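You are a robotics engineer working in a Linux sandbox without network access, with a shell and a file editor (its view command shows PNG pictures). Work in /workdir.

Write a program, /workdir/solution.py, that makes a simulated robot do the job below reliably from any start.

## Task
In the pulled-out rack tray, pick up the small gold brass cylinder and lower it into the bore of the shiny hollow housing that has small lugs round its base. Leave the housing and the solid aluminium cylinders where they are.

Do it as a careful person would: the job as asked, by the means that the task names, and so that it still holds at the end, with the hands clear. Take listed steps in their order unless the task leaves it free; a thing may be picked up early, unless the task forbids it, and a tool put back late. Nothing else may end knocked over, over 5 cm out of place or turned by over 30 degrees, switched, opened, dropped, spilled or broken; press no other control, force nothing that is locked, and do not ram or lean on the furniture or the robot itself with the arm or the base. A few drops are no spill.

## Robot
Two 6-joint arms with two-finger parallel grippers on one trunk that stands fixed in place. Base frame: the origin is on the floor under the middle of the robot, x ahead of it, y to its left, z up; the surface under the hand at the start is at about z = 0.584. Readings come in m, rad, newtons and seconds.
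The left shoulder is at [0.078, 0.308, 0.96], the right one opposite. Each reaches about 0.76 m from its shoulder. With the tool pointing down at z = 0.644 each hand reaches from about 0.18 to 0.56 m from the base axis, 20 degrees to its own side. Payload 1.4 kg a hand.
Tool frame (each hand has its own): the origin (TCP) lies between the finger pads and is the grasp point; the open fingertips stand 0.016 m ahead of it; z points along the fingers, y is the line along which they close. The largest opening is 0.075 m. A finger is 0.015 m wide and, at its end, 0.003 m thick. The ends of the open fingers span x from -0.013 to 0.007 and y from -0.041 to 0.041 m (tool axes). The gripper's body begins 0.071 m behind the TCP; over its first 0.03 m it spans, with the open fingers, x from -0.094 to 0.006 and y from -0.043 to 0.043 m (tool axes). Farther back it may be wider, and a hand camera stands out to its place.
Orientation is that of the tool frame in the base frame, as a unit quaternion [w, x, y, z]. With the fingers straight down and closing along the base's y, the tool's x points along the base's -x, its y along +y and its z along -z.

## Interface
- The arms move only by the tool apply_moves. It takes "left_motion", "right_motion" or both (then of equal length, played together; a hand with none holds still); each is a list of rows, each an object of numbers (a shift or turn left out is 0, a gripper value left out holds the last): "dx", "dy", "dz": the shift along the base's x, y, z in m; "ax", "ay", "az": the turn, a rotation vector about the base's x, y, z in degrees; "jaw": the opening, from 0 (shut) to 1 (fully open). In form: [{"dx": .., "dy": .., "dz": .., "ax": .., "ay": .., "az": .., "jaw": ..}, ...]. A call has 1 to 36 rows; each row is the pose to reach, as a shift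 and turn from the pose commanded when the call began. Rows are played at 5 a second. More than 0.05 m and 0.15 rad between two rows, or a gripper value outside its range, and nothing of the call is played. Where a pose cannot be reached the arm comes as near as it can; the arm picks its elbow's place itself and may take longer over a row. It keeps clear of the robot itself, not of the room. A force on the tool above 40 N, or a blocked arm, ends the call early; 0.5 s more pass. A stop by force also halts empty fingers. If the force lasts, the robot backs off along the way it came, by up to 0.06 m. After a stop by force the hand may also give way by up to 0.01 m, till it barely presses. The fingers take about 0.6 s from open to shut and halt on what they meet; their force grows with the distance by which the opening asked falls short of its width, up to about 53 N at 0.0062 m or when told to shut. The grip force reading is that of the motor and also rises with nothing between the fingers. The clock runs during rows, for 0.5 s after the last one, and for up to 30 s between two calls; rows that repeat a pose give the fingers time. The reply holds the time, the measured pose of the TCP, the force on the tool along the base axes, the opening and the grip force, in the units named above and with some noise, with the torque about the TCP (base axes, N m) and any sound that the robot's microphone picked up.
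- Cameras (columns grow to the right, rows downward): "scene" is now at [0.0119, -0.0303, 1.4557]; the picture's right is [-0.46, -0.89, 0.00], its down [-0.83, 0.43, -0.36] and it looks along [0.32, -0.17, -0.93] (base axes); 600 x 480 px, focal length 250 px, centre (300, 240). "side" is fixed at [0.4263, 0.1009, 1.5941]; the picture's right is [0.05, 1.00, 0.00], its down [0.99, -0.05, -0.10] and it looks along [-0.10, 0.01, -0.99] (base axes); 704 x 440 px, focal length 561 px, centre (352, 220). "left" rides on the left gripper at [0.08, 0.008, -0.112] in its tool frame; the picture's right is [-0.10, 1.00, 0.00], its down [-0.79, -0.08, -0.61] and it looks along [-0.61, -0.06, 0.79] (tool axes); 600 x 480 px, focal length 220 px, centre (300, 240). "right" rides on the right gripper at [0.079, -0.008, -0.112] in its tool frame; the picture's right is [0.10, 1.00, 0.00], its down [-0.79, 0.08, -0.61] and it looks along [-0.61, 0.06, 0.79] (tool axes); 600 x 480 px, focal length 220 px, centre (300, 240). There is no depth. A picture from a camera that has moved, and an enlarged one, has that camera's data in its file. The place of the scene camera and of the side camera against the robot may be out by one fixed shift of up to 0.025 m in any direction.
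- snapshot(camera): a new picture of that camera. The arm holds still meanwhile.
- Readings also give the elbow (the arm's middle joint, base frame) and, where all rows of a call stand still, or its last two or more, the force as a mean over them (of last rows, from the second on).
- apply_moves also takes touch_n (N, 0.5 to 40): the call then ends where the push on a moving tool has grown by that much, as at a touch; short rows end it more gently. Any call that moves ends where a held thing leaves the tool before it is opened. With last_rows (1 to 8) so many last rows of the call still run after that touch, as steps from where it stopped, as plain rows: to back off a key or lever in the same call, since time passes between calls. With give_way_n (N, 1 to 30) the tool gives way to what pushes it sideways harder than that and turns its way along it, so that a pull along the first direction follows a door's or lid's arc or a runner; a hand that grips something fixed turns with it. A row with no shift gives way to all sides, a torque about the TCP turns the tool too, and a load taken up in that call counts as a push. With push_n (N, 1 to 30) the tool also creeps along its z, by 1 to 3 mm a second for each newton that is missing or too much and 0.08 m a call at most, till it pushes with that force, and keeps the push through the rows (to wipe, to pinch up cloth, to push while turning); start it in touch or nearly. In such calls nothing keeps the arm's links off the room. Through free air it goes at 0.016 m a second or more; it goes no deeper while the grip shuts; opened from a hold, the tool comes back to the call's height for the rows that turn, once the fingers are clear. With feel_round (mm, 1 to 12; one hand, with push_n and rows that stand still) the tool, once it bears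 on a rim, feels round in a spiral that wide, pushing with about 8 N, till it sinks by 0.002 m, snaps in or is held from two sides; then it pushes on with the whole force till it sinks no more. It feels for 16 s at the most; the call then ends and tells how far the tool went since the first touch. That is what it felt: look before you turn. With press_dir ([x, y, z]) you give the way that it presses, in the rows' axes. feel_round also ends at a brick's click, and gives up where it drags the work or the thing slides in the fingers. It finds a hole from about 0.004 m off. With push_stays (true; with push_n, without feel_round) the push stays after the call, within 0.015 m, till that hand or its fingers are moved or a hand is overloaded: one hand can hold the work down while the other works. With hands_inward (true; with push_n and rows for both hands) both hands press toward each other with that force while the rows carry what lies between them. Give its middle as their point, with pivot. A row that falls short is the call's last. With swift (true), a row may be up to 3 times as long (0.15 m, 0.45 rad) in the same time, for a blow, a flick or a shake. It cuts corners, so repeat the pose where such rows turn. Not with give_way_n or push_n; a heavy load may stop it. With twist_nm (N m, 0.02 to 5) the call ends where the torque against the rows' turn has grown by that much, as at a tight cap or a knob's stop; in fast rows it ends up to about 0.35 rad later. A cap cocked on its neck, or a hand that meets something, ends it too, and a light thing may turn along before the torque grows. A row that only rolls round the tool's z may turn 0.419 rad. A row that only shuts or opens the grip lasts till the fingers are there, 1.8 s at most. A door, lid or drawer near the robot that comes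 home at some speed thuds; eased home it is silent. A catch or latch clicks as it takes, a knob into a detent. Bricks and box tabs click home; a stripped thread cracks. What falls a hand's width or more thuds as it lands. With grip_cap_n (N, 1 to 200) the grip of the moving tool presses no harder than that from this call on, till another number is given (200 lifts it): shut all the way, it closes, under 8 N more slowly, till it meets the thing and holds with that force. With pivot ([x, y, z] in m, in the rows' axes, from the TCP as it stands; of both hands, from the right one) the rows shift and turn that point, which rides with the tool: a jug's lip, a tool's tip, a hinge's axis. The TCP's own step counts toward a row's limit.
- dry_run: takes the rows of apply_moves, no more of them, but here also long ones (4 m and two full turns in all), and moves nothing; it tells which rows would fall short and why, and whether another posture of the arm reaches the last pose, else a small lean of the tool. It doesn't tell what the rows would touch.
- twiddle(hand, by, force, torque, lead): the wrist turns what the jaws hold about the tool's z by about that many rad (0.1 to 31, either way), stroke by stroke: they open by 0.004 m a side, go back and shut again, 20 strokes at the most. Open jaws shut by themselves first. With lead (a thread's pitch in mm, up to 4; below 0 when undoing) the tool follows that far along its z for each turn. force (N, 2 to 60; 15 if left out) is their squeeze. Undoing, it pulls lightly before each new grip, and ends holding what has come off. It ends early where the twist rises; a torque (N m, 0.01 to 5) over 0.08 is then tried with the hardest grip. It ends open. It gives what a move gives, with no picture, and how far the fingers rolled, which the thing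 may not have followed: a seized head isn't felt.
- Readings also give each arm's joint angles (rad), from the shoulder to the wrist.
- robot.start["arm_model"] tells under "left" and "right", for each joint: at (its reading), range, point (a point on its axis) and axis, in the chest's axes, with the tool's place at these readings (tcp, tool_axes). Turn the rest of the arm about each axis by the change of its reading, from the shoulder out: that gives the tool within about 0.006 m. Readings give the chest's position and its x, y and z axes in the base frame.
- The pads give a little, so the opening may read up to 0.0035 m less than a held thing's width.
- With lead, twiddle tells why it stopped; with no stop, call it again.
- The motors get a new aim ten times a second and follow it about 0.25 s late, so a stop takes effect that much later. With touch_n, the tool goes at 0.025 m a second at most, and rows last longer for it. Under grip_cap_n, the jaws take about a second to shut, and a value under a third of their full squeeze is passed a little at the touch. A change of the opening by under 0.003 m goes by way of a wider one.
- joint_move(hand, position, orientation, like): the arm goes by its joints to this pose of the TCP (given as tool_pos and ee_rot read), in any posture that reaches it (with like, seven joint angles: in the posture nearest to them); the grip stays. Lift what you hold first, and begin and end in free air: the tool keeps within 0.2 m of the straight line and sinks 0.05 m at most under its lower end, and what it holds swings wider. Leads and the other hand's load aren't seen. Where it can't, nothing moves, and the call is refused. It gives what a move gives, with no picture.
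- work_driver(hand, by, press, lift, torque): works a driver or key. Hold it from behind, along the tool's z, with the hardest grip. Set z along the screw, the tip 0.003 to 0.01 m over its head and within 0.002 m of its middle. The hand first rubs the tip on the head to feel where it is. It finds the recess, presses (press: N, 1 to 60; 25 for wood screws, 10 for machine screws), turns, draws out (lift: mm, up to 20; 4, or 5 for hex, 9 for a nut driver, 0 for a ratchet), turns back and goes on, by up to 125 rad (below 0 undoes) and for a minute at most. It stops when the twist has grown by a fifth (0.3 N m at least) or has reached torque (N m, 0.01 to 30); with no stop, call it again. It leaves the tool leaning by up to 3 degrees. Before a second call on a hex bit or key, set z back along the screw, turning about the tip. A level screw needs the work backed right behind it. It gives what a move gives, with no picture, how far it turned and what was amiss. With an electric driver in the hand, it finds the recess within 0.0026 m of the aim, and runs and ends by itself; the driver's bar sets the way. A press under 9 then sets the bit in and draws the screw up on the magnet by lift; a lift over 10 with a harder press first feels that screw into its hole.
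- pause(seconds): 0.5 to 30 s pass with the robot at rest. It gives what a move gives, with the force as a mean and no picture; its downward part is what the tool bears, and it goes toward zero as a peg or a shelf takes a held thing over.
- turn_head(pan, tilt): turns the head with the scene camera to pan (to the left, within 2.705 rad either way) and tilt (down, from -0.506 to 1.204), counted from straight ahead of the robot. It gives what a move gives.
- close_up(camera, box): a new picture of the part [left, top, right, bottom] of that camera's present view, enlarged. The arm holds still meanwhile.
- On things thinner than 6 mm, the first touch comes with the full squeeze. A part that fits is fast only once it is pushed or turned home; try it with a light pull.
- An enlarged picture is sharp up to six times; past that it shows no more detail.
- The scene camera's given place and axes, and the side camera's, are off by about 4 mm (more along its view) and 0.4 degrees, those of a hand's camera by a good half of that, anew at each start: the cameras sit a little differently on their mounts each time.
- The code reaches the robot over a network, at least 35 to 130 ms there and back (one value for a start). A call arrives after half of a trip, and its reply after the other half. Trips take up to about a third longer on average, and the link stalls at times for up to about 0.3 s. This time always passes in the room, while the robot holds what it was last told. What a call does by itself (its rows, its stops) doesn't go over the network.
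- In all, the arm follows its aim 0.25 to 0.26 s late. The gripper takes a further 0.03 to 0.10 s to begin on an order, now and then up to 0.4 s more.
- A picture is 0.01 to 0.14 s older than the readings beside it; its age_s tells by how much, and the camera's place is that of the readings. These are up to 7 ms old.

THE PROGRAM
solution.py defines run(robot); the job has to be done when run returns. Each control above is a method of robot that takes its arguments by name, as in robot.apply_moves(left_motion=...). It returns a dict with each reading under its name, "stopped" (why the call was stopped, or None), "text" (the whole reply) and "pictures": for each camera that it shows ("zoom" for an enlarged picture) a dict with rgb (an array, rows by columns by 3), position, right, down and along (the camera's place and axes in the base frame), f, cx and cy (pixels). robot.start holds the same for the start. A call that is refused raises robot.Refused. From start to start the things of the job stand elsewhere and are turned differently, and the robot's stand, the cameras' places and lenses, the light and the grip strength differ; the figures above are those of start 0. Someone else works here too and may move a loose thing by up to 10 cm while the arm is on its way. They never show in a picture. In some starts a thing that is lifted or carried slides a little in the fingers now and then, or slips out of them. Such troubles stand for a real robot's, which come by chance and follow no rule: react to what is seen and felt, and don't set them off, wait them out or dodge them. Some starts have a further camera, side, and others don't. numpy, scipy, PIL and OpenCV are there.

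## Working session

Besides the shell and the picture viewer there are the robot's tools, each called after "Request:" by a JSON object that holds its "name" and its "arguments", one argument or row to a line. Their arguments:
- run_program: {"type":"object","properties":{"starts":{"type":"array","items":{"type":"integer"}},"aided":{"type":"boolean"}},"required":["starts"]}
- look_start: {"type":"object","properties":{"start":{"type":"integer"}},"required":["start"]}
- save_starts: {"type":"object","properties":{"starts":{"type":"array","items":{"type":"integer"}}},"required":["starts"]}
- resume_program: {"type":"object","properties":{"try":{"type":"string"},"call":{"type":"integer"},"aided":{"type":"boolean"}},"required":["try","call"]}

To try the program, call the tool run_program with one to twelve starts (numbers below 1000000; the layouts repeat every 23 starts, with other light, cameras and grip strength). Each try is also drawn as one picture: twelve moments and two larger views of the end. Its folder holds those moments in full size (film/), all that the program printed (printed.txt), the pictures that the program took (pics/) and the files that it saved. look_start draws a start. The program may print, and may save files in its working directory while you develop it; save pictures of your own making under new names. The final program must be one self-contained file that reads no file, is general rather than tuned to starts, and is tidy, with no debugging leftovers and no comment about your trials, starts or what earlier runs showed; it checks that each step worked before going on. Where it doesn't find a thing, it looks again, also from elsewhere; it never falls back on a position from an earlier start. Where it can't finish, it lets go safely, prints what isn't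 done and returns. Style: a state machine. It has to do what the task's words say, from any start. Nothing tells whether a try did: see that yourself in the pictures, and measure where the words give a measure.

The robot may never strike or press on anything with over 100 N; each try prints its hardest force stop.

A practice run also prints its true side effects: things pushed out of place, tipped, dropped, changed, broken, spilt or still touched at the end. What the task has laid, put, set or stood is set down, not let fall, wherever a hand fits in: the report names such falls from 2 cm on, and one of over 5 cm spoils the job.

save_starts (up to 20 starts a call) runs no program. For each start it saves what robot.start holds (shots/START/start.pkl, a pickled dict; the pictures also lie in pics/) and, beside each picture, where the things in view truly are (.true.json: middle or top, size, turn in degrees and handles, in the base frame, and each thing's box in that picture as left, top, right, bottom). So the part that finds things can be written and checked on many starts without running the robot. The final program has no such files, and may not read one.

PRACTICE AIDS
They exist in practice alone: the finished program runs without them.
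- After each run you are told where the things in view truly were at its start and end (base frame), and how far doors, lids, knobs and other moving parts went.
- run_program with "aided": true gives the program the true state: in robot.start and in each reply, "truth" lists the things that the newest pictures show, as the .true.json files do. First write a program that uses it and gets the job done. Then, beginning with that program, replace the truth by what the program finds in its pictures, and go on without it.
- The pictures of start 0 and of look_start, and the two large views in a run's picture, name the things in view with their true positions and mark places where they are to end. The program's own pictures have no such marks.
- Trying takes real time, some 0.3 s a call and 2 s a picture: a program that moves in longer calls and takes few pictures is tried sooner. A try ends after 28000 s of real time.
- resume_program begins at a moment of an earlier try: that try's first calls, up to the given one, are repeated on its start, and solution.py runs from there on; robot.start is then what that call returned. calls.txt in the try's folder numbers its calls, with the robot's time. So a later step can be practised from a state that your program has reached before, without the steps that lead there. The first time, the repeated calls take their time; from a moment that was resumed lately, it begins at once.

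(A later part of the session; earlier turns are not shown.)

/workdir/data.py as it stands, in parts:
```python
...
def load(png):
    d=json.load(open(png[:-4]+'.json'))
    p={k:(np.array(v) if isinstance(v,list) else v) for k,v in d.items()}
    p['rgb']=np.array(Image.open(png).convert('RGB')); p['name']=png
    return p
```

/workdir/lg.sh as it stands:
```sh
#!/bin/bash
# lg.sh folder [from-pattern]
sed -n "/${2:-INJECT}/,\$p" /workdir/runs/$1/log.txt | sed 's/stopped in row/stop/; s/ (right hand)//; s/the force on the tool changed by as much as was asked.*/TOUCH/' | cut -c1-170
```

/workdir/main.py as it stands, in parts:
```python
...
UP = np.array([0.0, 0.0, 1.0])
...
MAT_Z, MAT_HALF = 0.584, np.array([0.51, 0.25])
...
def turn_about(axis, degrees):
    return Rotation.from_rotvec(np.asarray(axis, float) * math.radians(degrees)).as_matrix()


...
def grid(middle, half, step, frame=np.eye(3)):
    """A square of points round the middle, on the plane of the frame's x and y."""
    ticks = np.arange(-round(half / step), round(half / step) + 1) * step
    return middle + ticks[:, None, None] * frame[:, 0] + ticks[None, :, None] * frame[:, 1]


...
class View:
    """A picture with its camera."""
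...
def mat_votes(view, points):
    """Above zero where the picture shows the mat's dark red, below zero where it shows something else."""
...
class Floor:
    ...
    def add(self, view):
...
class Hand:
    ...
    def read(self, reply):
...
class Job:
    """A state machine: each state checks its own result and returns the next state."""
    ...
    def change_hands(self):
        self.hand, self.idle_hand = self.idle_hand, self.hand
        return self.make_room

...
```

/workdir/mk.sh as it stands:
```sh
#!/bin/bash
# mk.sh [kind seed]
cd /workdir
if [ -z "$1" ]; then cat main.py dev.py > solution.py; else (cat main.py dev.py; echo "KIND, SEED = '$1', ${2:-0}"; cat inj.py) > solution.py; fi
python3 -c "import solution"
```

Request:
{"name": "run_program", "arguments": {
  "starts": [60,106,129,152,175,198],
  "aided": true
}}

```text
start 60: the program ran to its end; ended at 85 s after 103 calls; force stops 0; side effects: none; picture: runs/046_start60/film.png
truly, at the start (base frame, m): 40 x 55 mm brass billet middle [0.383, 0.192, 0.611], turned -106.0 degrees; machined housing middle [0.264, 0.074, 0.612], turned 58.0 degrees; 120 x 57 mm aluminium disc middle [0.46, 0.383, 0.612], turned -130.0 degrees; upper middle rack drawer middle [0.676, 0.314, 0.576], slid to 0.527 (shut 0.0, open 0.527); 114 x 57 mm aluminium disc middle [0.72, 0.264, 0.612], turned 22.0 degrees
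truly, at the end (base frame, m): 40 x 55 mm brass billet middle [0.264, 0.074, 0.624], turned -163.0 degrees; machined housing middle [0.264, 0.074, 0.612], turned 57.0 degrees; 120 x 57 mm aluminium disc middle [0.46, 0.383, 0.612], turned -130.0 degrees
truly, parts that move: upper middle rack drawer slides from 0 (shut) to 527 (open) mm: 527 at the start, 527 to 527 on the way, 527 at the end
locate make_room survey plan approach grip lift DROP survey plan approach grip lift carry align insert release verify withdraw

Done: the brass cylinder stands in the housing's bore.

start 106: the program ran to its end; ended at 89 s after 130 calls; force stops 0; side effects: none; picture: runs/046_start106/film.png
truly, at the start (base frame, m): 40 x 55 mm brass billet middle [0.383, 0.192, 0.611], turned -106.0 degrees; machined housing middle [0.264, 0.074, 0.612], turned 58.0 degrees; 120 x 57 mm aluminium disc middle [0.46, 0.383, 0.612], turned -130.0 degrees
truly, at the end (base frame, m): 40 x 55 mm brass billet middle [0.261, 0.076, 0.623], turned -155.0 degrees; machined housing middle [0.264, 0.074, 0.612], turned 58.0 degrees; 120 x 57 mm aluminium disc middle [0.46, 0.383, 0.612], turned -130.0 degrees
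truly, parts that move: upper middle rack drawer slides from 0 (shut) to 527 (open) mm: 527 at the start, 527 to 527 on the way, 527 at the end
locate make_room survey inspect plan approach grip lift DROP survey plan approach grip lift carry align insert release verify withdraw

Done: the brass cylinder stands in the housing's bore.

start 129: the program ran to its end; ended at 100 s after 123 calls; force stops 0; side effects: none; picture: runs/046_start129/film.png
truly, at the start (base frame, m): 40 x 55 mm brass billet middle [0.383, 0.192, 0.611], turned -106.0 degrees; machined housing middle [0.264, 0.074, 0.612], turned 58.0 degrees; 120 x 57 mm aluminium disc middle [0.46, 0.383, 0.612], turned -130.0 degrees; plywood offcut middle [0.726, -0.148, 0.977], turned -135.0 degrees; 89 x 160 mm aluminium billet middle [0.774, -0.061, 0.841], turned -115.0 degrees
truly, at the end (base frame, m): 40 x 55 mm brass billet middle [0.263, 0.075, 0.624], turned -141.0 degrees; machined housing middle [0.264, 0.074, 0.612], turned 58.0 degrees; 120 x 57 mm aluminium disc middle [0.46, 0.383, 0.612], turned -130.0 degrees
truly, parts that move: upper middle rack drawer slides from 0 (shut) to 527 (open) mm: 527 at the start, 527 to 527 on the way, 527 at the end
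locate make_room survey plan approach plan approach grip lift DROP survey plan approach grip lift carry align insert release verify withdraw

Done: the brass cylinder stands in the housing's bore.

start 152: the program ran to its end; ended at 129 s after 155 calls; force stops 0; side effects: none; picture: runs/046_start152/film.png
truly, at the start (base frame, m): 40 x 55 mm brass billet middle [0.383, 0.192, 0.611], turned -106.0 degrees; machined housing middle [0.264, 0.074, 0.612], turned 58.0 degrees; 120 x 57 mm aluminium disc middle [0.46, 0.383, 0.612], turned -130.0 degrees
truly, at the end (base frame, m): 40 x 55 mm brass billet middle [0.264, 0.073, 0.624], turned -146.0 degrees; machined housing middle [0.264, 0.074, 0.612], turned 58.0 degrees; 120 x 57 mm aluminium disc middle [0.46, 0.383, 0.612], turned -130.0 degrees
truly, parts that move: upper middle rack drawer slides from 0 (shut) to 527 (open) mm: 527 at the start, 527 to 527 on the way, 527 at the end
locate make_room survey plan approach plan approach grip lift survey plan approach grip lift DROP survey plan approach grip lift carry align insert release verify withdraw
#52 stopped in row 6 (left hand): the held thing left the tool; the commanded pose is now the measured one
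Done: the brass cylinder stands in the housing's bore.

start 175: the program ran to its end; ended at 82 s after 105 calls; force stops 0; side effects: none; picture: runs/046_start175/film.png
truly, at the start (base frame, m): 40 x 55 mm brass billet middle [0.383, 0.192, 0.611], turned -106.0 degrees; machined housing middle [0.264, 0.074, 0.612], turned 58.0 degrees; 120 x 57 mm aluminium disc middle [0.46, 0.383, 0.612], turned -130.0 degrees
truly, at the end (base frame, m): 40 x 55 mm brass billet middle [0.263, 0.073, 0.624], turned -159.0 degrees; machined housing middle [0.264, 0.074, 0.612], turned 58.0 degrees; 120 x 57 mm aluminium disc middle [0.46, 0.383, 0.612], turned -130.0 degrees
truly, parts that move: upper middle rack drawer slides from 0 (shut) to 527 (open) mm: 527 at the start, 527 to 527 on the way, 527 at the end
locate make_room survey plan approach grip lift DROP survey plan approach grip lift carry align insert release verify withdraw

Done: the brass cylinder stands in the housing's bore.

start 198: the program ran to its end; ended at 99 s after 121 calls; force stops 0; side effects: none; picture: runs/046_start198/film.png
truly, at the start (base frame, m): 40 x 55 mm brass billet middle [0.383, 0.192, 0.611], turned -106.0 degrees; machined housing middle [0.264, 0.074, 0.612], turned 58.0 degrees; 120 x 57 mm aluminium disc middle [0.46, 0.383, 0.612], turned -130.0 degrees
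truly, at the end (base frame, m): 40 x 55 mm brass billet middle [0.262, 0.074, 0.624], turned -134.0 degrees; machined housing middle [0.264, 0.074, 0.612], turned 58.0 degrees; 120 x 57 mm aluminium disc middle [0.46, 0.383, 0.612], turned -130.0 degrees
truly, parts that move: upper middle rack drawer slides from 0 (shut) to 527 (open) mm: 527 at the start, 527 to 527 on the way, 527 at the end; upper middle drawer runner slides from 0 (shut) to 266 (open) mm: 263.5 at the start, 263.5 to 263.5 on the way, 263.5 at the end
locate make_room survey plan approach plan approach grip lift DROP survey plan approach grip lift carry align insert release verify withdraw

Done: the brass cylinder stands in the housing's bore.
```

```bash
cd /workdir && ./mk.sh rim 10
```

```text
(no output)
```

Request:
{"name": "run_program", "arguments": {
  "starts": [60,106,129,175,221,244,290,313],
  "aided": true
}}

```text
start 60: the program ran to its end; ended at 169 s after 186 calls; force stops 0; side effects: none; picture: runs/047_start60/film.png
truly, at the start (base frame, m): 40 x 55 mm brass billet middle [0.383, 0.192, 0.611], turned -106.0 degrees; machined housing middle [0.264, 0.074, 0.612], turned 58.0 degrees; 120 x 57 mm aluminium disc middle [0.46, 0.383, 0.612], turned -130.0 degrees; upper middle rack drawer middle [0.676, 0.314, 0.576], slid to 0.527 (shut 0.0, open 0.527); 114 x 57 mm aluminium disc middle [0.72, 0.264, 0.612], turned 22.0 degrees
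truly, at the end (base frame, m): 40 x 55 mm brass billet middle [0.263, 0.071, 0.624], turned 81.0 degrees; machined housing middle [0.263, 0.072, 0.612], turned 57.0 degrees; 120 x 57 mm aluminium disc middle [0.46, 0.383, 0.612], turned -130.0 degrees
truly, parts that move: upper middle rack drawer slides from 0 (shut) to 527 (open) mm: 527 at the start, 527 to 527 on the way, 527 at the end
locate make_room survey plan approach grip lift DROP survey plan approach grip lift put_down survey plan approach grip lift put_down survey plan approach grip lift carry align insert release verify withdraw

Done: the brass cylinder stands in the housing's bore.

start 106: the program ran to its end; ended at 110 s after 292 calls; force stops 0; side effects: none; picture: runs/047_start106/film.png
truly, at the start (base frame, m): 40 x 55 mm brass billet middle [0.383, 0.192, 0.611], turned -106.0 degrees; machined housing middle [0.264, 0.074, 0.612], turned 58.0 degrees; 120 x 57 mm aluminium disc middle [0.46, 0.383, 0.612], turned -130.0 degrees
truly, at the end (base frame, m): 40 x 55 mm brass billet middle [0.263, 0.073, 0.624], turned -140.0 degrees; machined housing middle [0.264, 0.073, 0.612], turned 58.0 degrees; 120 x 57 mm aluminium disc middle [0.46, 0.383, 0.612], turned -130.0 degrees
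truly, parts that move: upper middle rack drawer slides from 0 (shut) to 527 (open) mm: 527 at the start, 527 to 527 on the way, 527 at the end
locate make_room survey inspect plan approach grip lift DROP survey plan approach grip lift carry align insert release verify withdraw

Done: the brass cylinder stands in the housing's bore.

start 129: the program ran to its end; ended at 182 s after 205 calls; force stops 0; side effects: none; picture: runs/047_start129/film.png
truly, at the start (base frame, m): 40 x 55 mm brass billet middle [0.383, 0.192, 0.611], turned -106.0 degrees; machined housing middle [0.264, 0.074, 0.612], turned 58.0 degrees; 120 x 57 mm aluminium disc middle [0.46, 0.383, 0.612], turned -130.0 degrees; plywood offcut middle [0.726, -0.148, 0.977], turned -135.0 degrees; 89 x 160 mm aluminium billet middle [0.774, -0.061, 0.841], turned -115.0 degrees
truly, at the end (base frame, m): 40 x 55 mm brass billet middle [0.321, 0.066, 0.624], turned -163.0 degrees; machined housing middle [0.321, 0.066, 0.612], turned 56.0 degrees; 120 x 57 mm aluminium disc middle [0.46, 0.383, 0.612], turned -130.0 degrees
truly, parts that move: upper middle rack drawer slides from 0 (shut) to 527 (open) mm: 527 at the start, 526.9 to 527 on the way, 527 at the end
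locate make_room survey plan approach grip lift DROP survey plan approach grip lift put_down survey plan approach grip lift put_down survey plan approach grip lift carry align insert release verify withdraw

Done: the brass cylinder stands in the housing's bore.

start 175: the program ran to its end; ended at 120 s after 483 calls; force stops 0; side effects: none; picture: runs/047_start175/film.png
truly, at the start (base frame, m): 40 x 55 mm brass billet middle [0.383, 0.192, 0.611], turned -106.0 degrees; machined housing middle [0.264, 0.074, 0.612], turned 58.0 degrees; 120 x 57 mm aluminium disc middle [0.46, 0.383, 0.612], turned -130.0 degrees
truly, at the end (base frame, m): 40 x 55 mm brass billet middle [0.265, 0.076, 0.624], turned -137.0 degrees; machined housing middle [0.264, 0.074, 0.612], turned 58.0 degrees; 120 x 57 mm aluminium disc middle [0.46, 0.383, 0.612], turned -130.0 degrees
truly, parts that move: upper middle rack drawer slides from 0 (shut) to 527 (open) mm: 527 at the start, 527 to 527 on the way, 527 at the end
locate make_room survey plan approach grip lift DROP survey plan approach grip lift carry align insert release verify withdraw

Done: the brass cylinder stands in the housing's bore.

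start 221: the program ran to its end; ended at 182 s after 208 calls; force stops 0; side effects: none; picture: runs/047_start221/film.png
truly, at the start (base frame, m): 40 x 55 mm brass billet middle [0.383, 0.192, 0.611], turned -106.0 degrees; machined housing middle [0.264, 0.074, 0.612], turned 58.0 degrees; 120 x 57 mm aluminium disc middle [0.46, 0.383, 0.612], turned -130.0 degrees
truly, at the end (base frame, m): 40 x 55 mm brass billet middle [0.265, 0.072, 0.624], turned -169.0 degrees; machined housing middle [0.265, 0.072, 0.612], turned 57.0 degrees; 120 x 57 mm aluminium disc middle [0.46, 0.383, 0.612], turned -130.0 degrees
truly, parts that move: upper middle rack drawer slides from 0 (shut) to 527 (open) mm: 527 at the start, 527 to 527 on the way, 527 at the end
locate make_room survey plan approach grip lift DROP survey plan approach grip lift put_down survey plan approach grip lift put_down survey plan approach grip lift carry align insert release verify withdraw

Done: the brass cylinder stands in the housing's bore.

start 244: the program ran to its end; ended at 167 s after 203 calls; force stops 0; side effects: none; picture: runs/047_start244/film.png
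truly, at the start (base frame, m): 40 x 55 mm brass billet middle [0.383, 0.192, 0.611], turned -106.0 degrees; machined housing middle [0.264, 0.074, 0.612], turned 58.0 degrees; 120 x 57 mm aluminium disc middle [0.46, 0.383, 0.612], turned -130.0 degrees
truly, at the end (base frame, m): 40 x 55 mm brass billet middle [0.264, 0.074, 0.624], turned 174.0 degrees; machined housing middle [0.264, 0.073, 0.612], turned 58.0 degrees; 120 x 57 mm aluminium disc middle [0.46, 0.383, 0.612], turned -130.0 degrees
truly, parts that move: upper middle rack drawer slides from 0 (shut) to 527 (open) mm: 527 at the start, 527 to 527 on the way, 527 at the end
locate make_room survey plan approach grip lift DROP survey plan approach grip lift put_down survey plan approach grip lift put_down survey plan approach grip lift carry align insert release verify withdraw

Done: the brass cylinder stands in the housing's bore.

start 290: the program ran to its end; ended at 135 s after 150 calls; force stops 0; side effects: none; picture: runs/047_start290/film.png
truly, at the start (base frame, m): 40 x 55 mm brass billet middle [0.383, 0.192, 0.611], turned -106.0 degrees; machined housing middle [0.264, 0.074, 0.612], turned 58.0 degrees; 120 x 57 mm aluminium disc middle [0.46, 0.383, 0.612], turned -130.0 degrees
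truly, at the end (base frame, m): 40 x 55 mm brass billet middle [0.265, 0.074, 0.624], turned -145.0 degrees; machined housing middle [0.265, 0.073, 0.612], turned 57.0 degrees; 120 x 57 mm aluminium disc middle [0.46, 0.383, 0.612], turned -130.0 degrees
truly, parts that move: upper middle rack drawer slides from 0 (shut) to 527 (open) mm: 527 at the start, 527 to 527 on the way, 527 at the end; upper middle drawer runner slides from 0 (shut) to 266 (open) mm: 263.5 at the start, 263.5 to 263.5 on the way, 263.5 at the end
locate make_room survey plan approach grip lift DROP survey plan approach grip lift put_down survey plan approach plan approach grip lift carry align insert release verify withdraw

Done: the brass cylinder stands in the housing's bore.

start 313: the program ran to its end; ended at 146 s after 296 calls; force stops 0; side effects: none; picture: runs/047_start313/film.png
truly, at the start (base frame, m): 40 x 55 mm brass billet middle [0.383, 0.192, 0.611], turned -106.0 degrees; machined housing middle [0.264, 0.074, 0.612], turned 58.0 degrees; 120 x 57 mm aluminium disc middle [0.46, 0.383, 0.612], turned -130.0 degrees; plywood offcut middle [0.726, -0.148, 0.977], turned -135.0 degrees; 89 x 160 mm aluminium billet middle [0.774, -0.061, 0.841], turned -115.0 degrees
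truly, at the end (base frame, m): 40 x 55 mm brass billet middle [0.262, 0.076, 0.624], turned -138.0 degrees; machined housing middle [0.264, 0.074, 0.612], turned 57.0 degrees; 120 x 57 mm aluminium disc middle [0.46, 0.383, 0.612], turned -130.0 degrees
truly, parts that move: upper middle rack drawer slides from 0 (shut) to 527 (open) mm: 527 at the start, 527 to 527 on the way, 527 at the end
locate make_room survey plan approach grip lift DROP survey plan approach survey plan approach survey plan approach grip lift carry align insert release verify withdraw

Done: the brass cylinder stands in the housing's bore.
```

```bash
cd /workdir && ./lg.sh 047_start129 | grep -n -B7 -A3 -m1 "0.321, 0.066" ; echo ------; ./lg.sh 047_start313 | head -75
```

```text
12-  #56l t43.6 d[-131.6, -67.7, -206.7] a[0.5, 0.5, -77.0]  -> [262.1, 167.5, 711.2] w0.0637 F[-0.4, 0.9, 1.5] 
13-approach (call 56) Grasp(heading=271.84057506004154, lean=0, by_ends=False)
14-    truth [([0.263, 0.17, 0.604], 90, -178.0), ([0.264, 0.074, 0.612], 0, 58.0)]
15-    follow_housing left p[261.1, 71.9, 639.7] ax[0.3, -0.1, 57.3] sup 0.68
16-    find_billet left p[261.0, 166.9, 602.9] ax[-1.6, 57.3, 0.4] sup 1.00
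17-  #60l t47.1 d[-0.4, -6.8, -58.1] a[-0.3, 0.8, -1.2]  -> [260.6, 163.8, 653.1] w0.0637 F[-1.3, 1.4, 2.7] 
18-  #61l t48.1 d[1.1, -3.1, 0.0] a[-1.0, -0.3, -0.0]  -> [263.2, 159.0, 652.2] w0.0637 F[0.8, -0.3, 0.0] 
19:    truth [([0.263, 0.17, 0.604], 90, -178.0), ([0.321, 0.066, 0.612], 0, 56.0)]
20-    follow_housing left None
21-    find_billet left p[260.2, 165.9, 602.9] ax[-1.6, 57.3, 0.2] sup 1.00
22-  #66l t53.1 d[-2.8, 1.0, -42.3] a[0.4, 0.2, 0.1] T -> [259.7, 160.7, 611.3] w0.0637 F[-1.2, 0.6, 2.9] 
------
INJECT [235.0, 86.9, 640.0]
  #39l t30.8 d[0.0, 0.0, 0.0] a[0.0, 0.0, 0.0]  -> [244.5, 89.6, 720.5] w0.0748 F[1.2, 0.1, -3.9] 
survey (call 39) 
  #40l t32.1 d[0.0, 0.0, 0.0] a[0.0, 0.0, 0.0]  -> [244.6, 89.5, 720.5] w0.0748 F[0.3, -0.7, -2.8] 
  #42l t35.3 d[136.5, 156.0, 195.5] a[6.4, 10.6, 38.0]  -> [386.6, 237.0, 922.0] w0.0748 F[-6.2, 1.3, -1.4] 
  #43l t36.3 d[-5.5, 8.5, -6.0] a[0.4, 2.2, 0.6]  -> [384.2, 245.1, 917.9] w0.0748 F[-1.1, -1.2, -0.2] 
    truth [([0.244, 0.095, 0.668], 0, -136.0), ([0.264, 0.074, 0.612], 0, 58.0)]
    find_housing left p[264.1, 78.2, 641.7] ax[0.5, -0.2, 57.3] sup 0.76
    find_billet left p[244.1, 98.8, 669.8] ax[0.6, -0.5, 57.3] sup 0.97
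plan (call 49) 
  #58l t40.3 d[0.0, 0.0, 0.0] a[0.0, 0.0, 0.0]  -> [384.1, 245.2, 917.7] w0.064 F[0.9, -1.2, 0.6] 
  #60l t43.5 d[-142.1, -141.6, -180.9] a[-7.6, -9.5, -58.3]  -> [243.1, 105.7, 736.1] w0.064 F[1.9, 0.9, 2.7] 
approach (call 60) Grasp(heading=-67.54699202340777, lean=12, by_ends=False)
    truth [([0.244, 0.095, 0.668], 0, -136.0), ([0.264, 0.074, 0.612], 0, 58.0)]
    follow_housing left p[262.1, 71.4, 642.6] ax[0.4, 0.6, 57.3] sup 0.63
    find_billet left p[241.6, 92.3, 670.5] ax[0.4, -0.2, 57.3] sup 0.92
  #64l t47.2 d[-3.1, -8.1, -37.0] a[-0.7, 0.6, -0.6] T -> [237.4, 100.8, 698.2] w0.064 F[-2.3, 3.4, 4.9] 
  #65l t48.0 d[2.6, -3.2, 0.9] a[-0.7, -0.3, 0.5] T -> [239.2, 97.8, 698.6] w0.064 F[-1.1, 1.8, 0.7] 
    truth [([0.244, 0.095, 0.668], 0, -136.0), ([0.264, 0.074, 0.612], 0, 58.0)]
    follow_housing left p[261.9, 70.5, 642.6] ax[0.6, 0.6, 57.3] sup 0.62
    find_billet left None
survey (call 68) 
  #69l t52.6 d[0.0, 0.0, 22.6] a[0.0, 0.0, 0.0]  -> [240.9, 97.0, 718.9] w0.064 F[1.1, -1.4, -2.0] 
  #70l t54.2 d[0.0, 0.0, 0.0] a[0.0, 0.0, 0.0]  -> [239.0, 98.3, 718.8] w0.0752 F[2.0, -0.5, -2.6] 
  #72l t57.4 d[142.1, 147.2, 197.2] a[7.9, 9.2, 57.6]  -> [380.8, 241.2, 918.2] w0.0752 F[1.4, -1.0, 0.9] 
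    truth [([0.244, 0.095, 0.668], 0, -136.0), ([0.264, 0.074, 0.612], 0, 58.0)]
    find_housing left p[264.8, 77.7, 641.4] ax[0.7, -0.3, 57.3] sup 0.77
    find_billet left p[244.5, 98.4, 669.5] ax[0.5, -0.6, 57.3] sup 0.96
plan (call 78) 
  #125l t63.7 d[0.0, 0.0, 0.0] a[0.0, 0.0, 0.0]  -> [380.8, 241.1, 918.1] w0.0641 F[-0.8, -0.4, 0.6] 
  #127l t67.1 d[-139.8, -134.5, -183.1] a[-16.3, -21.6, -56.5]  -> [243.9, 107.0, 738.9] w0.0641 F[0.5, 0.6, 2.0] 
approach (call 127) Grasp(heading=-67.5341187982821, lean=27, by_ends=False)
    truth [([0.244, 0.095, 0.668], 0, -136.0), ([0.264, 0.074, 0.612], 0, 58.0)]
    follow_housing left p[262.2, 71.3, 642.3] ax[0.6, 0.7, 57.3] sup 0.61
    find_billet left p[241.6, 92.5, 670.4] ax[0.6, -0.2, 57.3] sup 0.74
  #131l t71.8 d[-5.1, -5.6, -13.5] a[-0.5, 0.9, -1.1]  -> [237.3, 105.0, 723.3] w0.0641 F[-0.2, 1.7, 2.2] 
  #132l t72.8 d[1.5, -3.6, 2.1] a[-0.5, -0.2, 0.1]  -> [238.8, 99.7, 724.8] w0.0641 F[-0.5, 0.7, 1.0] 
    truth [([0.244, 0.095, 0.668], 0, -136.0), ([0.264, 0.074, 0.612], 0, 58.0)]
    follow_housing left p[261.8, 71.5, 642.7] ax[0.6, 0.7, 57.3] sup 0.59
    find_billet left p[241.4, 92.4, 670.3] ax[0.6, 0.0, 57.3] sup 0.64
  #136l t77.8 d[-0.3, 1.5, -27.6] a[-0.1, 0.3, 0.6] T -> [237.9, 100.9, 697.7] w0.0641 F[0.3, -0.6, 4.4] 
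    truth [([0.244, 0.095, 0.668], 0, -136.0), ([0.264, 0.074, 0.612], 0, 58.0)]
    follow_housing left p[263.2, 72.4, 642.5] ax[0.8, 0.6, 57.3] sup 0.59
    find_billet left None
survey (call 139) 
  #140l t82.5 d[0.0, 0.0, 21.6] a[0.0, 0.0, 0.0]  -> [239.0, 100.4, 716.4] w0.0641 F[0.8, -0.6, -3.4] 
  #141l t84.1 d[0.0, 0.0, 0.0] a[0.0, 0.0, 0.0]  -> [237.4, 102.0, 715.5] w0.075 F[-0.2, -0.2, -3.3] 
  #143l t87.5 d[143.7, 143.5, 200.5] a[17.9, 21.2, 56.7]  -> [380.1, 242.3, 919.4] w0.075 F[-8.3, 1.4, -2.3] 
    truth [([0.244, 0.095, 0.668], 0, -136.0), ([0.264, 0.074, 0.612], 0, 58.0)]
    find_housing left p[264.2, 77.5, 641.2] ax[0.7, -0.3, 57.3] sup 0.77
    find_billet left p[244.1, 98.3, 669.7] ax[0.6, -0.6, 57.3] sup 0.98
plan (call 149) 
  #232l t95.5 d[0.0, 0.0, 0.0] a[0.0, 0.0, 0.0]  -> [380.6, 242.3, 919.6] w0.0642 F[-2.2, 0.3, -0.4] 
  #234l t98.5 d[-136.8, -143.9, -181.5] a[3.9, 5.9, -37.7]  -> [244.8, 101.9, 738.8] w0.0642 F[-2.2, 2.1, 0.2] 
approach (call 234) Grasp(heading=-47.600950908223396, lean=-6, by_ends=False)
    truth [([0.244, 0.095, 0.668], 0, -136.0), ([0.264, 0.074, 0.612], 0, 58.0)]
    follow_housing left p[261.2, 73.3, 643.4] ax[-0.2, 0.7, 57.3] sup 0.67
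    find_billet left p[241.6, 93.4, 670.1] ax[0.7, -0.5, 57.3] sup 0.98
  #238l t100.9 d[-3.4, -7.9, -10.9] a[-0.4, 0.3, -0.5]  -> [241.7, 95.1, 727.7] w0.0642 F[-1.8, 3.5, 1.1] 
    truth [([0.244, 0.095, 0.668], 0, -136.0), ([0.264, 0.074, 0.612], 0, 58.0)]
    follow_housing left p[260.9, 73.0, 644.2] ax[-0.3, 0.7, 57.3] sup 0.67
    find_billet left p[241.3, 93.1, 670.7] ax[0.7, -0.5, 57.3] sup 1.00
  #242l t103.8 d[-0.5, -1.5, -27.4] a[-0.7, -0.0, 0.2] T -> [242.9, 92.4, 701.4] w0.0642 F[0.7, -0.8, -0.8] 
  #243l t104.6 d[-1.7, 1.2, -1.1] a[0.2, 0.2, -0.0] T -> [242.2, 91.4, 700.5] w0.0642 F[-1.4, 1.0, 1.8] 
    truth [([0.244, 0.095, 0.668], 0, -136.0), ([0.264, 0.074, 0.612], 0, 58.0)]
    follow_housing left p[260.8, 72.6, 643.9] ax[-0.3, 0.3, 57.3] sup 0.69
    find_billet left p[241.2, 92.7, 670.6] ax[0.7, -0.5, 57.3] sup 0.86
grip (call 246) 
  #247l t107.1 d[0.0, 0.0, 0.0] a[0.0, 0.0, 0.0]  -> [242.3, 91.6, 699.9] w0.039 F[0.5, -0.6, 1.6] 
lift (call 247) 
  #248l t108.5 d[8.2, -9.3, 20.4] a[-1.7, -1.5, 0.0]  -> [245.2, 87.0, 706.1] w0.039 F[0.7, 0.6, -7.5] 
  #249l t109.6 d[-3.0, 4.8, 15.6] a[1.1, 0.9, -0.0]  -> [244.3, 88.7, 722.7] w0.039 F[3.0, -3.2, -8.9] 
    truth [([0.246, 0.091, 0.689], 1, -136.0), ([0.264, 0.074, 0.612], 0, 57.0)]
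    follow_billet left p[243.7, 89.8, 693.6] ax[0.2, 0.2, 57.3] sup 0.91
    foot-rim [-17.1, 17.1, 22.4] angle 0.4 held [-1.2, 0.4, 29.1] [8.4, 0.0, -99.6]
```

```bash
cd /workdir && cat main.py dev.py > solution.py && cat >> solution.py <<'E'
_loc = Job.locate
def _wrong(self):
    _loc(self)
    return self.change_hands()
_wrong.__name__ = 'locate'
Job.locate = _wrong
E
python3 -c "import solution"
```

```text
(no output)
```

Request:
{"name": "run_program", "arguments": {
  "starts": [60,175,210,218],
  "aided": true
}}

```text
start 60: the program ran to its end; ended at 60 s after 72 calls; force stops 0; side effects: none; picture: runs/048_start60/film.png
truly, at the start (base frame, m): 40 x 55 mm brass billet middle [0.383, 0.192, 0.611], turned -106.0 degrees; machined housing middle [0.264, 0.074, 0.612], turned 58.0 degrees; 120 x 57 mm aluminium disc middle [0.46, 0.383, 0.612], turned -130.0 degrees; upper middle rack drawer middle [0.676, 0.314, 0.576], slid to 0.527 (shut 0.0, open 0.527); 114 x 57 mm aluminium disc middle [0.72, 0.264, 0.612], turned 22.0 degrees
truly, at the end (base frame, m): 40 x 55 mm brass billet middle [0.263, 0.075, 0.624], turned -155.0 degrees; machined housing middle [0.264, 0.074, 0.612], turned 58.0 degrees; 120 x 57 mm aluminium disc middle [0.46, 0.383, 0.612], turned -130.0 degrees
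truly, parts that move: upper middle rack drawer slides from 0 (shut) to 527 (open) mm: 527 at the start, 527 to 527 on the way, 527 at the end
locate make_room survey make_room survey plan approach grip lift carry align insert release verify withdraw

Done: the brass cylinder stands in the housing's bore.

start 175: the program ran to its end; ended at 58 s after 69 calls; force stops 0; side effects: none; picture: runs/048_start175/film.png
truly, at the start (base frame, m): 40 x 55 mm brass billet middle [0.383, 0.192, 0.611], turned -106.0 degrees; machined housing middle [0.264, 0.074, 0.612], turned 58.0 degrees; 120 x 57 mm aluminium disc middle [0.46, 0.383, 0.612], turned -130.0 degrees
truly, at the end (base frame, m): 40 x 55 mm brass billet middle [0.264, 0.074, 0.624], turned -156.0 degrees; machined housing middle [0.264, 0.074, 0.612], turned 57.0 degrees; 120 x 57 mm aluminium disc middle [0.46, 0.383, 0.612], turned -130.0 degrees
truly, parts that move: upper middle rack drawer slides from 0 (shut) to 527 (open) mm: 527 at the start, 527 to 527 on the way, 527 at the end
locate make_room survey make_room survey plan approach grip lift carry align insert release verify withdraw

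Done: the brass cylinder stands in the housing's bore.

start 210: the program ran to its end; ended at 73 s after 79 calls; force stops 0; side effects: none; picture: runs/048_start210/film.png
truly, at the start (base frame, m): 40 x 55 mm brass billet middle [0.479, -0.009, 0.611], turned 152.0 degrees; machined housing middle [0.287, -0.122, 0.612], turned 42.0 degrees; plywood offcut middle [0.459, -0.618, 0.977], turned 180.0 degrees; 89 x 160 mm aluminium billet middle [0.554, -0.59, 0.841], turned -160.0 degrees
truly, at the end (base frame, m): 40 x 55 mm brass billet middle [0.287, -0.122, 0.624], turned 153.0 degrees; machined housing middle [0.287, -0.122, 0.612], turned 42.0 degrees; 120 x 57 mm aluminium disc middle [0.597, -0.054, 0.612], turned -175.0 degrees; plywood offcut middle [0.459, -0.618, 0.977], turned 180.0 degrees
truly, parts that move: upper middle rack drawer slides from 0 (shut) to 527 (open) mm: 527 at the start, 527 to 527 on the way, 527 at the end
locate make_room survey make_room survey plan approach grip lift carry align insert release verify withdraw

Done: the brass cylinder stands in the housing's bore.

start 218: the program ran to its end; ended at 65 s after 68 calls; force stops 0; side effects: none; picture: runs/048_start218/film.png
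truly, at the start (base frame, m): 40 x 55 mm brass billet middle [0.52, -0.184, 0.611], turned 153.0 degrees; machined housing middle [0.411, -0.256, 0.612], turned 75.0 degrees; plywood offcut middle [0.409, -0.668, 0.977], turned -180.0 degrees; 89 x 160 mm aluminium billet middle [0.504, -0.64, 0.841], turned -160.0 degrees
truly, at the end (base frame, m): 40 x 55 mm brass billet middle [0.413, -0.256, 0.624], turned 146.0 degrees; machined housing middle [0.411, -0.256, 0.612], turned 74.0 degrees; 120 x 57 mm aluminium disc middle [0.7, -0.194, 0.612], turned -175.0 degrees
truly, parts that move: upper middle rack drawer slides from 0 (shut) to 527 (open) mm: 527 at the start, 527 to 527 on the way, 527 at the end
locate make_room survey make_room survey plan approach grip lift carry align insert release verify withdraw

Done: the brass cylinder stands in the housing's bore.
```

Request:
{"name": "save_starts", "arguments": {
  "starts": [600,601,602,603,604,605,606,607,608,609,610,611,612,613,614,615,616,617,618,619]
}}

```text
shots/600: start.pkl, pics/000_scene.true.json, pics/000_right.true.json, pics/000_left.true.json, pics/000_side.true.json
shots/601: start.pkl, pics/000_scene.true.json, pics/000_right.true.json, pics/000_left.true.json, pics/000_side.true.json
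shots/602: start.pkl, pics/000_scene.true.json, pics/000_right.true.json, pics/000_left.true.json, pics/000_side.true.json
shots/603: start.pkl, pics/000_scene.true.json, pics/000_right.true.json, pics/000_left.true.json, pics/000_side.true.json
shots/604: start.pkl, pics/000_scene.true.json, pics/000_right.true.json, pics/000_left.true.json, pics/000_side.true.json
shots/605: start.pkl, pics/000_scene.true.json, pics/000_right.true.json, pics/000_left.true.json, pics/000_side.true.json
shots/606: start.pkl, pics/000_scene.true.json, pics/000_right.true.json, pics/000_left.true.json, pics/000_side.true.json
shots/607: start.pkl, pics/000_scene.true.json, pics/000_right.true.json, pics/000_left.true.json, pics/000_side.true.json
shots/608: start.pkl, pics/000_scene.true.json, pics/000_right.true.json, pics/000_left.true.json, pics/000_side.true.json
shots/609: start.pkl, pics/000_scene.true.json, pics/000_right.true.json, pics/000_left.true.json, pics/000_side.true.json
shots/610: start.pkl, pics/000_scene.true.json, pics/000_right.true.json, pics/000_left.true.json, pics/000_side.true.json
shots/611: start.pkl, pics/000_scene.true.json, pics/000_right.true.json, pics/000_left.true.json, pics/000_side.true.json
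shots/612: start.pkl, pics/000_scene.true.json, pics/000_right.true.json, pics/000_left.true.json, pics/000_side.true.json
shots/613: start.pkl, pics/000_scene.true.json, pics/000_right.true.json, pics/000_left.true.json, pics/000_side.true.json
shots/614: start.pkl, pics/000_scene.true.json, pics/000_right.true.json, pics/000_left.true.json, pics/000_side.true.json
shots/615: start.pkl, pics/000_scene.true.json, pics/000_right.true.json, pics/000_left.true.json, pics/000_side.true.json
shots/616: start.pkl, pics/000_scene.true.json, pics/000_right.true.json, pics/000_left.true.json, pics/000_side.true.json
shots/617: start.pkl, pics/000_scene.true.json, pics/000_right.true.json, pics/000_left.true.json, pics/000_side.true.json
shots/618: start.pkl, pics/000_scene.true.json, pics/000_right.true.json, pics/000_left.true.json, pics/000_side.true.json
shots/619: start.pkl, pics/000_scene.true.json, pics/000_right.true.json, pics/000_left.true.json, pics/000_side.true.json
```

Request:
{"name": "save_starts", "arguments": {
  "starts": [620,621,622,623,624,625,626,627,628,629,630,631,632,633,634,635,636,637,638,639]
}}

```text
shots/620: start.pkl, pics/000_scene.true.json, pics/000_right.true.json, pics/000_left.true.json, pics/000_side.true.json
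shots/621: start.pkl, pics/000_scene.true.json, pics/000_right.true.json, pics/000_left.true.json, pics/000_side.true.json
shots/622: start.pkl, pics/000_scene.true.json, pics/000_right.true.json, pics/000_left.true.json, pics/000_side.true.json
shots/623: start.pkl, pics/000_scene.true.json, pics/000_right.true.json, pics/000_left.true.json, pics/000_side.true.json
shots/624: start.pkl, pics/000_scene.true.json, pics/000_right.true.json, pics/000_left.true.json, pics/000_side.true.json
shots/625: start.pkl, pics/000_scene.true.json, pics/000_right.true.json, pics/000_left.true.json, pics/000_side.true.json
shots/626: start.pkl, pics/000_scene.true.json, pics/000_right.true.json, pics/000_left.true.json, pics/000_side.true.json
shots/627: start.pkl, pics/000_scene.true.json, pics/000_right.true.json, pics/000_left.true.json, pics/000_side.true.json
shots/628: start.pkl, pics/000_scene.true.json, pics/000_right.true.json, pics/000_left.true.json, pics/000_side.true.json
shots/629: start.pkl, pics/000_scene.true.json, pics/000_right.true.json, pics/000_left.true.json, pics/000_side.true.json
shots/630: start.pkl, pics/000_scene.true.json, pics/000_right.true.json, pics/000_left.true.json, pics/000_side.true.json
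shots/631: start.pkl, pics/000_scene.true.json, pics/000_right.true.json, pics/000_left.true.json, pics/000_side.true.json
shots/632: start.pkl, pics/000_scene.true.json, pics/000_right.true.json, pics/000_left.true.json, pics/000_side.true.json
shots/633: start.pkl, pics/000_scene.true.json, pics/000_right.true.json, pics/000_left.true.json, pics/000_side.true.json
shots/634: start.pkl, pics/000_scene.true.json, pics/000_right.true.json, pics/000_left.true.json, pics/000_side.true.json
shots/635: start.pkl, pics/000_scene.true.json, pics/000_right.true.json, pics/000_left.true.json, pics/000_side.true.json
shots/636: start.pkl, pics/000_scene.true.json, pics/000_right.true.json, pics/000_left.true.json, pics/000_side.true.json
shots/637: start.pkl, pics/000_scene.true.json, pics/000_right.true.json, pics/000_left.true.json, pics/000_side.true.json
shots/638: start.pkl, pics/000_scene.true.json, pics/000_right.true.json, pics/000_left.true.json, pics/000_side.true.json
shots/639: start.pkl, pics/000_scene.true.json, pics/000_right.true.json, pics/000_left.true.json, pics/000_side.true.json
```

Request:
{"name": "save_starts", "arguments": {
  "starts": [640,641,642,643,644,645,646,647,648,649,650,651,652,653,654,655,656,657,658,659]
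}}

```text
shots/640: start.pkl, pics/000_scene.true.json, pics/000_right.true.json, pics/000_left.true.json, pics/000_side.true.json
shots/641: start.pkl, pics/000_scene.true.json, pics/000_right.true.json, pics/000_left.true.json, pics/000_side.true.json
shots/642: start.pkl, pics/000_scene.true.json, pics/000_right.true.json, pics/000_left.true.json, pics/000_side.true.json
shots/643: start.pkl, pics/000_scene.true.json, pics/000_right.true.json, pics/000_left.true.json, pics/000_side.true.json
shots/644: start.pkl, pics/000_scene.true.json, pics/000_right.true.json, pics/000_left.true.json, pics/000_side.true.json
shots/645: start.pkl, pics/000_scene.true.json, pics/000_right.true.json, pics/000_left.true.json, pics/000_side.true.json
shots/646: start.pkl, pics/000_scene.true.json, pics/000_right.true.json, pics/000_left.true.json, pics/000_side.true.json
shots/647: start.pkl, pics/000_scene.true.json, pics/000_right.true.json, pics/000_left.true.json, pics/000_side.true.json
shots/648: start.pkl, pics/000_scene.true.json, pics/000_right.true.json, pics/000_left.true.json, pics/000_side.true.json
shots/649: start.pkl, pics/000_scene.true.json, pics/000_right.true.json, pics/000_left.true.json, pics/000_side.true.json
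shots/650: start.pkl, pics/000_scene.true.json, pics/000_right.true.json, pics/000_left.true.json, pics/000_side.true.json
shots/651: start.pkl, pics/000_scene.true.json, pics/000_right.true.json, pics/000_left.true.json, pics/000_side.true.json
shots/652: start.pkl, pics/000_scene.true.json, pics/000_right.true.json, pics/000_left.true.json, pics/000_side.true.json
shots/653: start.pkl, pics/000_scene.true.json, pics/000_right.true.json, pics/000_left.true.json, pics/000_side.true.json
shots/654: start.pkl, pics/000_scene.true.json, pics/000_right.true.json, pics/000_left.true.json, pics/000_side.true.json
shots/655: start.pkl, pics/000_scene.true.json, pics/000_right.true.json, pics/000_left.true.json, pics/000_side.true.json
shots/656: start.pkl, pics/000_scene.true.json, pics/000_right.true.json, pics/000_left.true.json, pics/000_side.true.json
shots/657: start.pkl, pics/000_scene.true.json, pics/000_right.true.json, pics/000_left.true.json, pics/000_side.true.json
shots/658: start.pkl, pics/000_scene.true.json, pics/000_right.true.json, pics/000_left.true.json, pics/000_side.true.json
shots/659: start.pkl, pics/000_scene.true.json, pics/000_right.true.json, pics/000_left.true.json, pics/000_side.true.json
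```

```bash
cd /workdir && cat t16.py; python3 -m pyflakes main.py 2>&1 | head
```

```text
import pickle,glob,numpy as np,time
from main import *
R=[]
for n in sorted(int(p.split('/')[1]) for p in glob.glob('shots/*/start.pkl')):
    s=pickle.load(open(f'shots/{n}/start.pkl','rb')); t0=time.time()
    tr=find_tray([View(c,s['pictures'][c]) for c in ('left','right','scene')])
    t=45 if n%23==14 else 0; p=turn_about(UP,-t)@tr.near_half
    R.append((bearing(tr.axes[0])-t,bearing(tr.axes[1])-t+90,p[0]-(0.495 if n%23 in (3,7,10,20) else 0.445),p[1]+(0.306 if n%23 in (11,12,15,18,19,22) else 0.256),time.time()-t0))
print(len(R),np.abs(R).max(0).round(3),np.mean(R,0).round(3))
python3.13: No module named pyflakes
```

```bash
cd /workdir && sed -i 's/^print(len(R).*/R=np.array(R); print(len(R),np.abs(R).max(0).round(3),np.mean(R,0).round(3)); print(np.sort(np.abs(R[:,0]))[-8:], np.sort(np.abs(R[:,2]))[-8:].round(3), np.sort(np.abs(R[:,3]))[-8:].round(3))/' t16.py && python3 t16.py
python3 - <<'E'
import ast,re
src=open('/workdir/main.py').read()
t=ast.parse(src)
names=set()
for n in ast.walk(t):
    if isinstance(n,(ast.FunctionDef,ast.ClassDef)): names.add(n.name)
    if isinstance(n,ast.Name) and isinstance(n.ctx,ast.Store): names.add(n.id)
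    if isinstance(n,ast.Attribute) and isinstance(n.ctx,ast.Store): names.add(n.attr)
    if isinstance(n,ast.alias): names.add(n.asname or n.name)
print([n for n in names if len(re.findall(r'\b'+n+r'\b',src))<2])
# unused locals / args
for f in ast.walk(t):
    if isinstance(f,ast.FunctionDef):
        st={n.id for n in ast.walk(f) if isinstance(n,ast.Name) and isinstance(n.ctx,ast.Store)}|{a.arg for a in f.args.args}
        ld={n.id for n in ast.walk(f) if isinstance(n,ast.Name) and isinstance(n.ctx,ast.Load)}
        if st-ld-{'_','self'}: print(f.name,st-ld-{'_','self'})
print(re.findall(r'.*(?:truth|open\(|print\(|debug|start \d|trial).*',src))
E
```

```text
112 [3.    3.    0.04  0.026 0.758] [-0.08  -0.08   0.004  0.005  0.615]
[7.10542736e-15 7.10542736e-15 7.10542736e-15 3.00000000e+00
 3.00000000e+00 3.00000000e+00 3.00000000e+00 3.00000000e+00] [0.021 0.03  0.03  0.03  0.03  0.03  0.04  0.04 ] [0.016 0.016 0.016 0.026 0.026 0.026 0.026 0.026]
[]
['        print("Done: the brass cylinder stands in the housing\'s bore." if self.done else']
```

```bash
cd /workdir && cat > t21.py <<'E'
import pickle,glob,numpy as np,time
from main import *
step=0.01
cells, offsets = grid(np.array([0.5, 0, MAT_Z]), 1.0, step), grid(np.zeros(3), 0.62, step)
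H=np.arange(-90,90,3)
K=[np.interp(np.max(np.abs(offsets @ turn_about(UP,h)[:,:2]) - MAT_HALF, axis=2), [-0.01, 0.01, 0.04, 0.05], [1, -1, -1, 0]) for h in H]
R=[]
for n in sorted(int(p.split('/')[1]) for p in glob.glob('shots/*/start.pkl')):
    s=pickle.load(open(f'shots/{n}/start.pkl','rb'))
    votes=np.mean([mat_votes(View(c,s['pictures'][c]),cells) for c in ('left','right','scene')],axis=0)*step**2
    m=np.array([cv2.filter2D(votes,-1,k,borderType=cv2.BORDER_CONSTANT).max() for k in K])
    t=45 if n%23==14 else 0
    d=np.abs((H-t+90)%180-90)
    R.append((n,m[d<10].max(),m[d>25].max()/m[d<10].max(),m[np.abs(H)>60].max()/m[d<10].max()))
R=np.array(R)
for c in (2,3): print(R[np.argsort(-R[:,c])[:8]].round(3).tolist())
print(np.sort(R[:,1])[:5])
E
python3 t21.py
```

```text
[[175.0, 0.141, 0.936, 0.711], [244.0, 0.163, 0.93, 0.71], [198.0, 0.158, 0.919, 0.718], [290.0, 0.167, 0.918, 0.77], [451.0, 0.143, 0.911, 0.716], [83.0, 0.171, 0.908, 0.787], [658.0, 0.136, 0.89, 0.686], [428.0, 0.15, 0.888, 0.732]]
[[641.0, 0.156, 0.832, 0.832], [69.0, 0.163, 0.805, 0.805], [9.0, 0.164, 0.801, 0.801], [336.0, 0.176, 0.803, 0.798], [405.0, 0.175, 0.745, 0.796], [620.0, 0.141, 0.793, 0.793], [643.0, 0.155, 0.788, 0.788], [83.0, 0.171, 0.908, 0.787]]
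[0.12657961 0.12862824 0.13098118 0.13647769 0.13775642]
```

```bash
cd /workdir && cat > solution.py <<'E'
import math
def run(robot):
    for pan in (0, 30, -30):
        robot.turn_head(pan=math.radians(pan), tilt=math.radians(68))
        robot.snapshot(camera="scene")
E
```

```text
(no output)
```

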